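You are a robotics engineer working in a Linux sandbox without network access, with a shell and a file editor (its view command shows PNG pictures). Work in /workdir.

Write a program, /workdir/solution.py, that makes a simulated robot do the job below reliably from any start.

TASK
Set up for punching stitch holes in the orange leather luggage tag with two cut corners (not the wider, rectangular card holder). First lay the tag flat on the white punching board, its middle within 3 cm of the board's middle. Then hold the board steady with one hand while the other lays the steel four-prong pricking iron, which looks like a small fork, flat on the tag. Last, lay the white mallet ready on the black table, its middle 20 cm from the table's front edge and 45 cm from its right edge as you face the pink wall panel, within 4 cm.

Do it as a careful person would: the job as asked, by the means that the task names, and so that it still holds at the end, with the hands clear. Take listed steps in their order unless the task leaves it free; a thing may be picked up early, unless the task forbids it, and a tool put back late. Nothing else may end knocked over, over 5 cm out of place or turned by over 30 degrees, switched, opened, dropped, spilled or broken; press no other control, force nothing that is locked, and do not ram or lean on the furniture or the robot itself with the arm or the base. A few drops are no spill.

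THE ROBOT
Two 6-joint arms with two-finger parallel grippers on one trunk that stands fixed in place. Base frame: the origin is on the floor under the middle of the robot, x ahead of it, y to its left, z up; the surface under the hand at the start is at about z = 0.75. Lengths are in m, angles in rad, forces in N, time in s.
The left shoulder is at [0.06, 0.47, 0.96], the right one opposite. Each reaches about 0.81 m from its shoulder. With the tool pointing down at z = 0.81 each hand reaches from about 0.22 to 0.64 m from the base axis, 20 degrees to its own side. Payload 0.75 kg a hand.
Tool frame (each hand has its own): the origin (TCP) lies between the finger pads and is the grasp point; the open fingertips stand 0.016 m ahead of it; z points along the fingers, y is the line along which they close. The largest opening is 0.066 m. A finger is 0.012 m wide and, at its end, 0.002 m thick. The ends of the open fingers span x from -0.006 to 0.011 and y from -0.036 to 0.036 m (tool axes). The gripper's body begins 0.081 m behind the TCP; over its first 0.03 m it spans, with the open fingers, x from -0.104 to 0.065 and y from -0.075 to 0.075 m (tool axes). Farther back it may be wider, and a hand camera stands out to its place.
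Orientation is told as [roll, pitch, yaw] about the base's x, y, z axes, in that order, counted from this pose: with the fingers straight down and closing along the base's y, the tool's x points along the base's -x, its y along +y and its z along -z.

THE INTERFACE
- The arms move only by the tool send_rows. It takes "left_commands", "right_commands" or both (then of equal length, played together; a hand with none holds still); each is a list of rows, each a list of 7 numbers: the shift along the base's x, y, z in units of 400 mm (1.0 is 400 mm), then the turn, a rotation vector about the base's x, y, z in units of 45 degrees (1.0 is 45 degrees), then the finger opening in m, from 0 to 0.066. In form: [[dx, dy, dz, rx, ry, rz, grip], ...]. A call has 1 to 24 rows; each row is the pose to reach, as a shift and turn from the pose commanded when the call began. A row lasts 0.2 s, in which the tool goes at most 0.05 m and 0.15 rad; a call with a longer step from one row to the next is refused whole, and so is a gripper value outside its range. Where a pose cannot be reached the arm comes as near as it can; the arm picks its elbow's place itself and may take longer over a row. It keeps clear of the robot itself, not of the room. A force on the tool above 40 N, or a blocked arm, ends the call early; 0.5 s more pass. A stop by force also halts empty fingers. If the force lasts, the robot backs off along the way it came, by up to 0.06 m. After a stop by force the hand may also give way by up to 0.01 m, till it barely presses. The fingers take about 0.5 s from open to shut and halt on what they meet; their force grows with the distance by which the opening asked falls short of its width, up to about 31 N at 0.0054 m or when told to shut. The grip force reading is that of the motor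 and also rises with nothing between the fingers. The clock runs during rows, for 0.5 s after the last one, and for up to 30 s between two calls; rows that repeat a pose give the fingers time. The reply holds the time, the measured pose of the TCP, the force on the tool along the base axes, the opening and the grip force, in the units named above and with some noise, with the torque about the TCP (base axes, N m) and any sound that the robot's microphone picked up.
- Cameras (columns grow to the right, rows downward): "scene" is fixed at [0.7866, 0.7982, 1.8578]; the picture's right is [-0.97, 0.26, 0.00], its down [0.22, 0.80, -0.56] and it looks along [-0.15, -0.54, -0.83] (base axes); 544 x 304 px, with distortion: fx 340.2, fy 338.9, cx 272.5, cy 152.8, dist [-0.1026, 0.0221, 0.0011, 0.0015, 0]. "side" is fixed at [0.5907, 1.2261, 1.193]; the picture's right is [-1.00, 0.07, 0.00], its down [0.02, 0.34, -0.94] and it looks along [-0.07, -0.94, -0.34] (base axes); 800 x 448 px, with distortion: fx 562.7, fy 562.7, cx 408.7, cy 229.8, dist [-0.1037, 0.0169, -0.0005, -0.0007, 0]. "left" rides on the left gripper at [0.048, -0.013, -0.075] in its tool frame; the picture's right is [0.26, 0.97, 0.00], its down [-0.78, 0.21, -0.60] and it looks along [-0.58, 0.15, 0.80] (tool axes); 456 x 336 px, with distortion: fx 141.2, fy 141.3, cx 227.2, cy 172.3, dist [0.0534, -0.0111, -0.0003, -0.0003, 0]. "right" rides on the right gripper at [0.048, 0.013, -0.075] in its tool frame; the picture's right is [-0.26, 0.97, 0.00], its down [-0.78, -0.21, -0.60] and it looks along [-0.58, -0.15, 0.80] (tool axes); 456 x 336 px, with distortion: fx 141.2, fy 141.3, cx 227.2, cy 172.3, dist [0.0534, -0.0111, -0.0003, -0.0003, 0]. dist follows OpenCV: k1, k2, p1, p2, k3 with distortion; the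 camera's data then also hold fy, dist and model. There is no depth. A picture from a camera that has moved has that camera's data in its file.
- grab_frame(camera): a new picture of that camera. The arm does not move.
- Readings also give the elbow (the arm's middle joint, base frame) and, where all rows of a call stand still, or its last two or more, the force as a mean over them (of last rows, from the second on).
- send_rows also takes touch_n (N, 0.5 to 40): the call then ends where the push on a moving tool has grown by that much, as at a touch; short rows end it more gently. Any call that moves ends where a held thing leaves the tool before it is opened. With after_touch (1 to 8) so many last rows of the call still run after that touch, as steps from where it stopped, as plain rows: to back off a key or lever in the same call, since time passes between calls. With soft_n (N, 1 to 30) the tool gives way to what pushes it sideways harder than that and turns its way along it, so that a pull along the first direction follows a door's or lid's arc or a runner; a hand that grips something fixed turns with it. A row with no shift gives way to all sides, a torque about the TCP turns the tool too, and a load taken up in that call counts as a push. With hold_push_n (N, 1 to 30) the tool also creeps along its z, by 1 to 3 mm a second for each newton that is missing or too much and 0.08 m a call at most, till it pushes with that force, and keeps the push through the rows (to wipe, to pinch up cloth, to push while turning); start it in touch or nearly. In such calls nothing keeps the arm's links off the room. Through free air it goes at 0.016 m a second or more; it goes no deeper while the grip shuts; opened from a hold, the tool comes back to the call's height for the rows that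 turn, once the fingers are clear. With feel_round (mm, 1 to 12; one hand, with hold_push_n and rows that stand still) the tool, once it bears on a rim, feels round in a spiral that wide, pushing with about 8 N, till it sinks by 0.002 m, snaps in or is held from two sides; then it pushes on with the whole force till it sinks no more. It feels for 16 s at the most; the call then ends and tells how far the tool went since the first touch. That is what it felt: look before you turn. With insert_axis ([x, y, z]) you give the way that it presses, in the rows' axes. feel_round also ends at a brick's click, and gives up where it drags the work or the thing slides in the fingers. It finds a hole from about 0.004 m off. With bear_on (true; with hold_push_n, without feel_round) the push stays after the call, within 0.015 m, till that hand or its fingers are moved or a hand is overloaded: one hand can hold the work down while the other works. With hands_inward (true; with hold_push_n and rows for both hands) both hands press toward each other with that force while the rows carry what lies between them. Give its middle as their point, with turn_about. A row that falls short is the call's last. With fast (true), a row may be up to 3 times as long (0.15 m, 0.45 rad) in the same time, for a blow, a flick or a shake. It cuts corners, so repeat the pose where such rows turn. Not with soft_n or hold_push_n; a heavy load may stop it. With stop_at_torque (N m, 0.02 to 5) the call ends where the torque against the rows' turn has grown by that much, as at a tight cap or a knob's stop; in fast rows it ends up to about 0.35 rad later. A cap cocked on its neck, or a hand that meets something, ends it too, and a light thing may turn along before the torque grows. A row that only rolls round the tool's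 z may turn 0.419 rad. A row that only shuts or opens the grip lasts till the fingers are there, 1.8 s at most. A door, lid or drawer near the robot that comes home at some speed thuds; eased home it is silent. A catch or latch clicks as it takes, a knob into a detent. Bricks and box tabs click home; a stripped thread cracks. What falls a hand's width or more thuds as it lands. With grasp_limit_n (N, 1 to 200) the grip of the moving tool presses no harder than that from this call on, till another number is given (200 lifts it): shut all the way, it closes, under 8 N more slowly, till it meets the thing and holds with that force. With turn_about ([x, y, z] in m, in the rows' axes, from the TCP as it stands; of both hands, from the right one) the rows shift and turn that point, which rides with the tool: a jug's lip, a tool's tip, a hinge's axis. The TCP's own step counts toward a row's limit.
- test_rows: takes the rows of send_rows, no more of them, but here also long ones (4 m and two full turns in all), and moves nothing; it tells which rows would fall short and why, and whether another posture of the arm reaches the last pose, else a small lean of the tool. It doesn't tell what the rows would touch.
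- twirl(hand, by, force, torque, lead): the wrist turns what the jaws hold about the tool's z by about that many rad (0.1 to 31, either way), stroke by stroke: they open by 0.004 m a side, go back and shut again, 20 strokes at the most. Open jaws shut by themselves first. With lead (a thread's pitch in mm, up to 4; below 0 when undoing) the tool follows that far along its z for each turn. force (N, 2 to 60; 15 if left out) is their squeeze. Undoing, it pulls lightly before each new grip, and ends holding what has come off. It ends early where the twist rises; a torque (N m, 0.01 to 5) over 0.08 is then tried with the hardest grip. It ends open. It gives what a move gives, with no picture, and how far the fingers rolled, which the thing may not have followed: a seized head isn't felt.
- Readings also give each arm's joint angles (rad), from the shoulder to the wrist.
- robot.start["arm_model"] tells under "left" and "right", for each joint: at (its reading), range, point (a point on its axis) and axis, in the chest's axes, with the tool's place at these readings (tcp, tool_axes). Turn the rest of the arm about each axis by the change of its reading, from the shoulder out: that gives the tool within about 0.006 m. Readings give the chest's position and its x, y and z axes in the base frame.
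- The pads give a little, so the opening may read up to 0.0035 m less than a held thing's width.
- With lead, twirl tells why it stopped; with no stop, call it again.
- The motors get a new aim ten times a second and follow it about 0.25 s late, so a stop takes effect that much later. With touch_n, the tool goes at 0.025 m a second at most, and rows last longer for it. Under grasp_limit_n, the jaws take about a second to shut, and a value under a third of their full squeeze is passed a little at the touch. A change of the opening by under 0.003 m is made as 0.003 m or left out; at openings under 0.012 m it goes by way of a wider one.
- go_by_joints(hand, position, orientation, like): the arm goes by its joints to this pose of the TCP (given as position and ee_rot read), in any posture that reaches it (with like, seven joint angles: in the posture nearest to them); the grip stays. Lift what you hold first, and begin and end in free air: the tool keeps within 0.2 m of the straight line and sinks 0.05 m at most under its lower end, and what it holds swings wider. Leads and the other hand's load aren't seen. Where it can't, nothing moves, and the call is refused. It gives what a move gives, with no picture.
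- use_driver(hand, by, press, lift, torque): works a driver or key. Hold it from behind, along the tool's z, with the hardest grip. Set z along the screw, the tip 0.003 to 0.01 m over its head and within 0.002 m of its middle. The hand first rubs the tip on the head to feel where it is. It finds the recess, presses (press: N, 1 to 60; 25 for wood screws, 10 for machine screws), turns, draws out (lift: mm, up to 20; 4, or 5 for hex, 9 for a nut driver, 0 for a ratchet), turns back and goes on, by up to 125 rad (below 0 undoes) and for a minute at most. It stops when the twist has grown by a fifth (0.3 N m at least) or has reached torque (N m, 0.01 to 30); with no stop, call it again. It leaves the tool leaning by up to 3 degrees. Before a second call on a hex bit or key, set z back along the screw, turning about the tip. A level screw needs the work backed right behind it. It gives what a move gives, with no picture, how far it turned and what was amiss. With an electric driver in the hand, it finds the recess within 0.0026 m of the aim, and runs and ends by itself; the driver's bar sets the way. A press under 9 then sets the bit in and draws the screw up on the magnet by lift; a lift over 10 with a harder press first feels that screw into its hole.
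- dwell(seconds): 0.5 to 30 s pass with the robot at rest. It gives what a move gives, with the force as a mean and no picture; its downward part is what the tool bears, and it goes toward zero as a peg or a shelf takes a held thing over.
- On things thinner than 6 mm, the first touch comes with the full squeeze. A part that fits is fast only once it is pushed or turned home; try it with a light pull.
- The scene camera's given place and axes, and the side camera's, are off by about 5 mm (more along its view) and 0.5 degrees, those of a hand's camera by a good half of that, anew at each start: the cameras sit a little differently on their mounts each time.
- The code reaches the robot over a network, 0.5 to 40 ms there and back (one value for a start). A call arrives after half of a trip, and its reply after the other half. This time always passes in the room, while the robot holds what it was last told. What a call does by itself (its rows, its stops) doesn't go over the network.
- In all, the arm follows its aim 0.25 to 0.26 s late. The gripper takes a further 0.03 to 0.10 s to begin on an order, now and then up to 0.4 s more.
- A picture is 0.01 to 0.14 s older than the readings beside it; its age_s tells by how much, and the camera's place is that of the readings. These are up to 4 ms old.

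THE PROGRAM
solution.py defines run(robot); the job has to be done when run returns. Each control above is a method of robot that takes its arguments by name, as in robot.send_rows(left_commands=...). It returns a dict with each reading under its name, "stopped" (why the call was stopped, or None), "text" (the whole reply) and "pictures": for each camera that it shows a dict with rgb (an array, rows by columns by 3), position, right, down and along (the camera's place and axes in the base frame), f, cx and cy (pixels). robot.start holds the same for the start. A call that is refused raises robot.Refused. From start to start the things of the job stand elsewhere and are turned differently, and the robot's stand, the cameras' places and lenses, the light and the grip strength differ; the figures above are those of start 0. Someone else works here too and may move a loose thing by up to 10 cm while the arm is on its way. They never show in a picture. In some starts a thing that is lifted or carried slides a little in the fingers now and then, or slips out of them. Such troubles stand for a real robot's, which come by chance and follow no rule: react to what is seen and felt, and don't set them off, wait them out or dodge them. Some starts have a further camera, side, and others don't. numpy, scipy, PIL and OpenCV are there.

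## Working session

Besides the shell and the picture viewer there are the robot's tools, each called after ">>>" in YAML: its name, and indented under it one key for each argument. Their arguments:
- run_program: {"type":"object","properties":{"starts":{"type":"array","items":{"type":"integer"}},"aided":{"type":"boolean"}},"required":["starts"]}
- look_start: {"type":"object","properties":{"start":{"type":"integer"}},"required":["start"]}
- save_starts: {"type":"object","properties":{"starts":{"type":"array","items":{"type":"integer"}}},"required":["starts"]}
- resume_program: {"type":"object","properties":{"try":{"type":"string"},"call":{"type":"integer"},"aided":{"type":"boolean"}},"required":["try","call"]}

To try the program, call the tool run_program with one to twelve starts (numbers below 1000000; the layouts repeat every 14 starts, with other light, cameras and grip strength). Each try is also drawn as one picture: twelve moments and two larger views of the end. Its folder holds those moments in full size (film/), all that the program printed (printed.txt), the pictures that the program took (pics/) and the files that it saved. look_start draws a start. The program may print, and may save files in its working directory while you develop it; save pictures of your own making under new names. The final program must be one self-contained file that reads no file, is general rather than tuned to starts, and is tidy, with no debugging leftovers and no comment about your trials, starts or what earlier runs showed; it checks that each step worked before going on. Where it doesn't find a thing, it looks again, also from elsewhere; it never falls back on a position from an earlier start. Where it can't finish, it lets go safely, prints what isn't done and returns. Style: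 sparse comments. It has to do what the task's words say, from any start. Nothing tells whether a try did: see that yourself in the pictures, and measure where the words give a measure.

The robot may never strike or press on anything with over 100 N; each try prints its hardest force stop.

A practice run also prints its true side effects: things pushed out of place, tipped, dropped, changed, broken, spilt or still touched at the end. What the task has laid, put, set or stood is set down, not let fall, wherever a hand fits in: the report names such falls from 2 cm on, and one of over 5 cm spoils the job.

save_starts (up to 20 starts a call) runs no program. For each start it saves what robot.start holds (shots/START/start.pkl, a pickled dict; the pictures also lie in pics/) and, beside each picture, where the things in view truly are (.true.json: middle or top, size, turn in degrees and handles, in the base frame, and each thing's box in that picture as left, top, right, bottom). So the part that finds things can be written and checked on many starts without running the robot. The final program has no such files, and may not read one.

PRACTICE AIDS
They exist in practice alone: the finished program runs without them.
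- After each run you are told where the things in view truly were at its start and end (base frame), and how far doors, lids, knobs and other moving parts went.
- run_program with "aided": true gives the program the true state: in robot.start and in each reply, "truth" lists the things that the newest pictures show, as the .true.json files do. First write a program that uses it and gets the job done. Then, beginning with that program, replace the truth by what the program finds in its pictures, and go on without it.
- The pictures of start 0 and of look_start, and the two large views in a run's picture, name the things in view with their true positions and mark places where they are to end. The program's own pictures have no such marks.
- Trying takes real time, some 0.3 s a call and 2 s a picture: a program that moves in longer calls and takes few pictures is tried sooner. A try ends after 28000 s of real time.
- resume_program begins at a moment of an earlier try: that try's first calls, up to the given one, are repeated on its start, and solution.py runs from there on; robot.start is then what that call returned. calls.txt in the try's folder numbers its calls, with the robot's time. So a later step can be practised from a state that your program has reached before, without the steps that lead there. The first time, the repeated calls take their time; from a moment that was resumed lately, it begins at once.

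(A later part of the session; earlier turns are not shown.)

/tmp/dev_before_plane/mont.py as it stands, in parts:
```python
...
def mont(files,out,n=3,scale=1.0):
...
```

View /workdir/runs/021_start203/film.png

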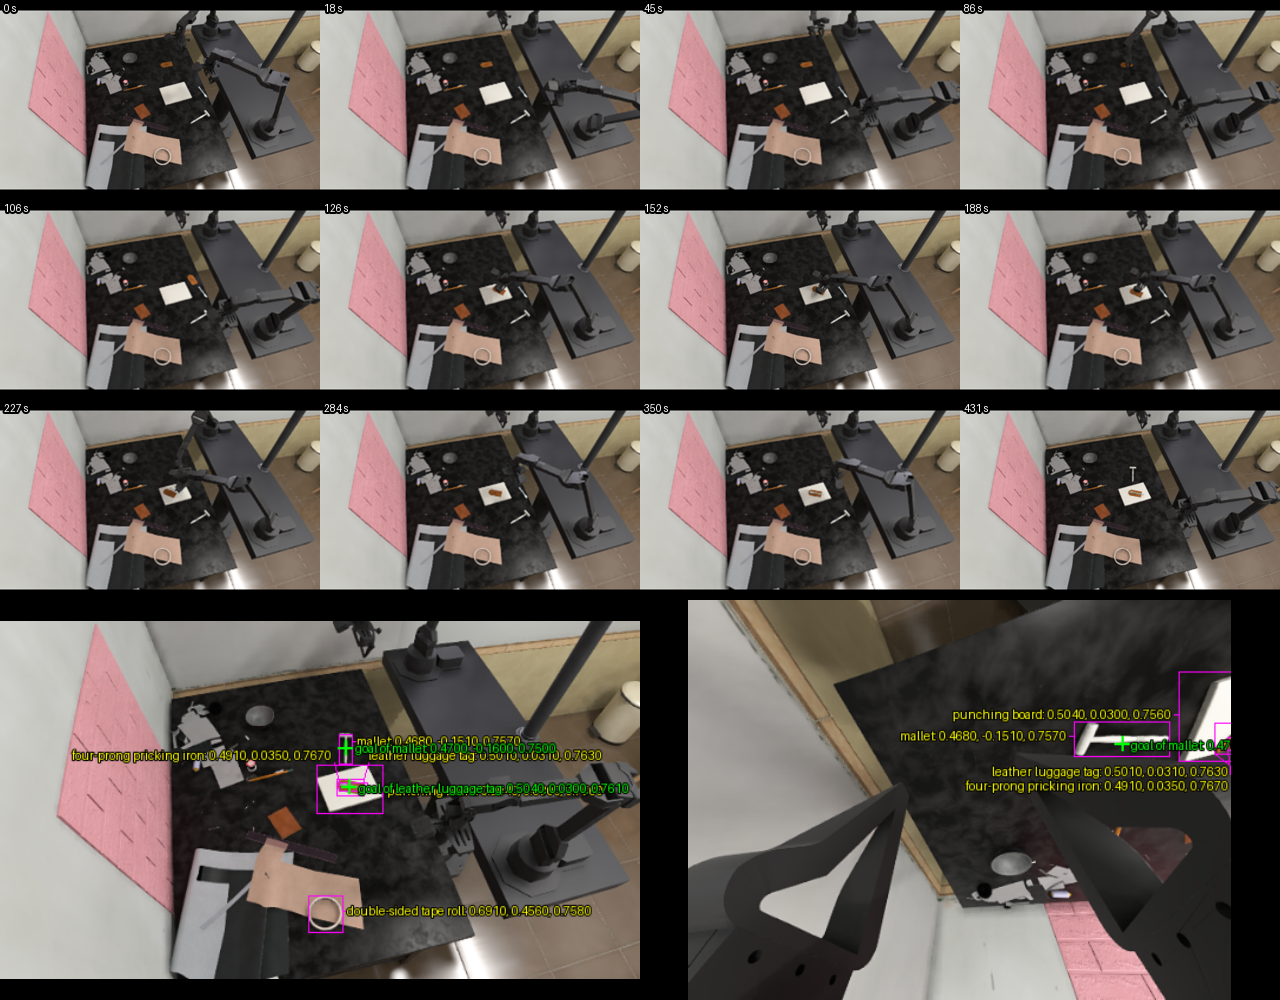

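```bash
cd /workdir && cmp solution.py old/final_v2.py && cmp solution.py runs/022_start213/solution.py && echo same; cat runs/02[12]_*/printed.txt | sort | uniq -c; for d in runs/02[12]_*; do ls $d/pics | grep -c side.png; done | tr '\n' ' '; python3 - <<'E'
import glob,os,sys
sys.path.insert(0,'/workdir/dev'); import mont,cv2
ims=[]
for d in sorted(glob.glob('/workdir/runs/02[12]_*')):
    f=sorted(glob.glob(d+'/pics/*.png'))
    pairs=[(a,b) for a,b in zip(f,f[1:]) if {a[-8:],b[-8:]}=={'left.png','ight.png'} and int(os.path.basename(b)[:3])-int(os.path.basename(a)[:3])==1]
    im=cv2.imread(pairs[-1][0]); cv2.putText(im,d[-3:],(4,22),0,.8,(0,255,0),2); ims.append(im)
mont.mont(ims,'/tmp/m.png',5,0.65)
E
rm -rf __pycache__
```

```text
same
      6 The tag slipped out of the fingers.
     14 The tag, the pricking iron and the mallet are laid out.
3 3 7 3 8 7 7 7 7 7 3 3 7 7 
```

View /tmp/m.png

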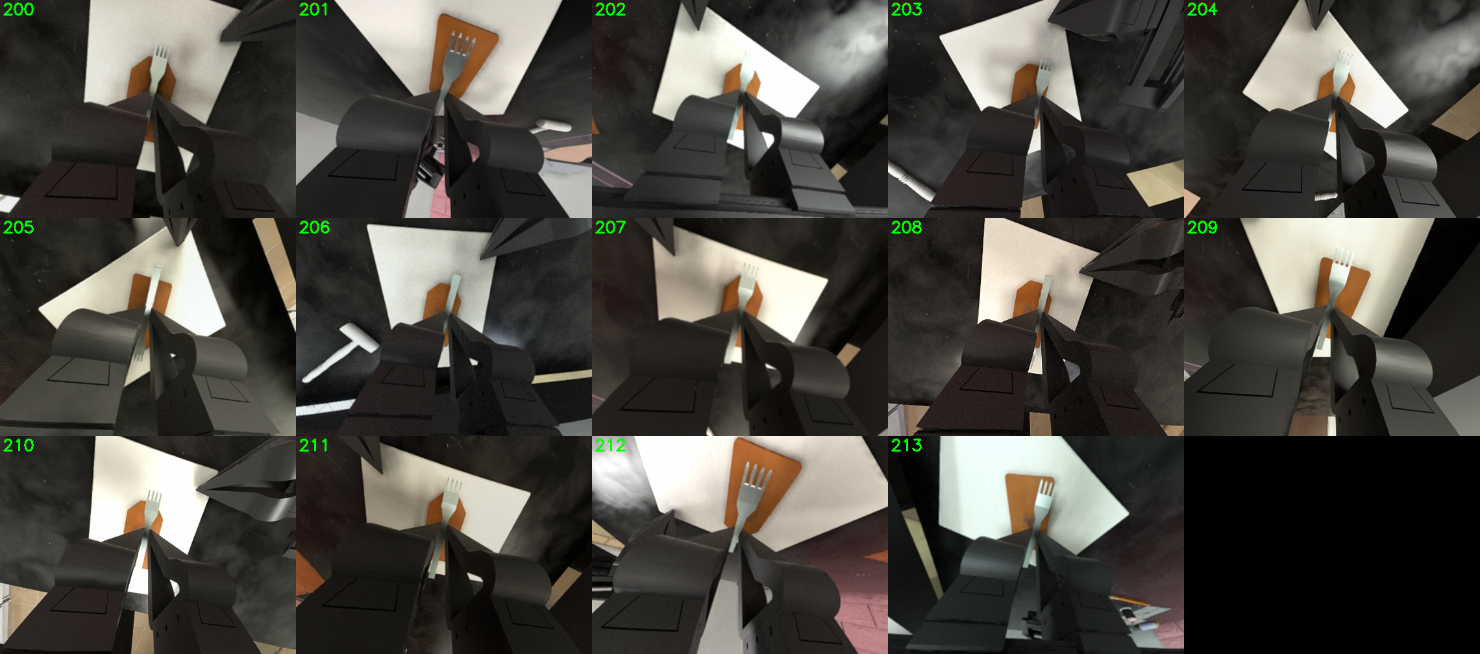

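```bash
cd /workdir && python3 - <<'E'
import glob,os,sys
sys.path.insert(0,'/workdir/dev'); import mont,cv2
ims=[]
for d in ['021_start201','022_start209','022_start213']:
    f=sorted(glob.glob('/workdir/runs/'+d+'/pics/*.png'))
    pairs=[(a,b) for a,b in zip(f,f[1:]) if {a[-8:],b[-8:]}=={'left.png','ight.png'} and int(os.path.basename(b)[:3])-int(os.path.basename(a)[:3])==1]
    im=cv2.imread(pairs[-1][1]); cv2.putText(im,d[-3:],(4,22),0,.8,(0,255,0),2); ims.append(im)
mont.mont(ims,'/tmp/m.png',3,1.0)
E
```

```text
(no output)
```

View /tmp/m.png

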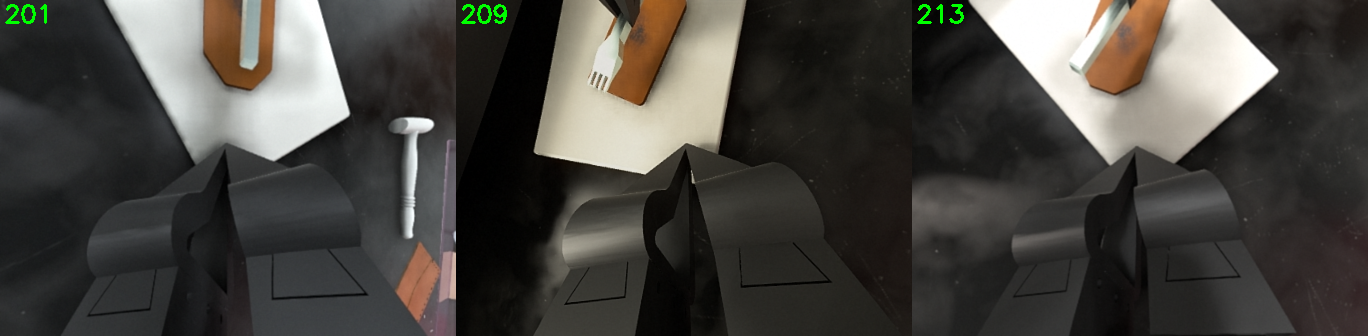

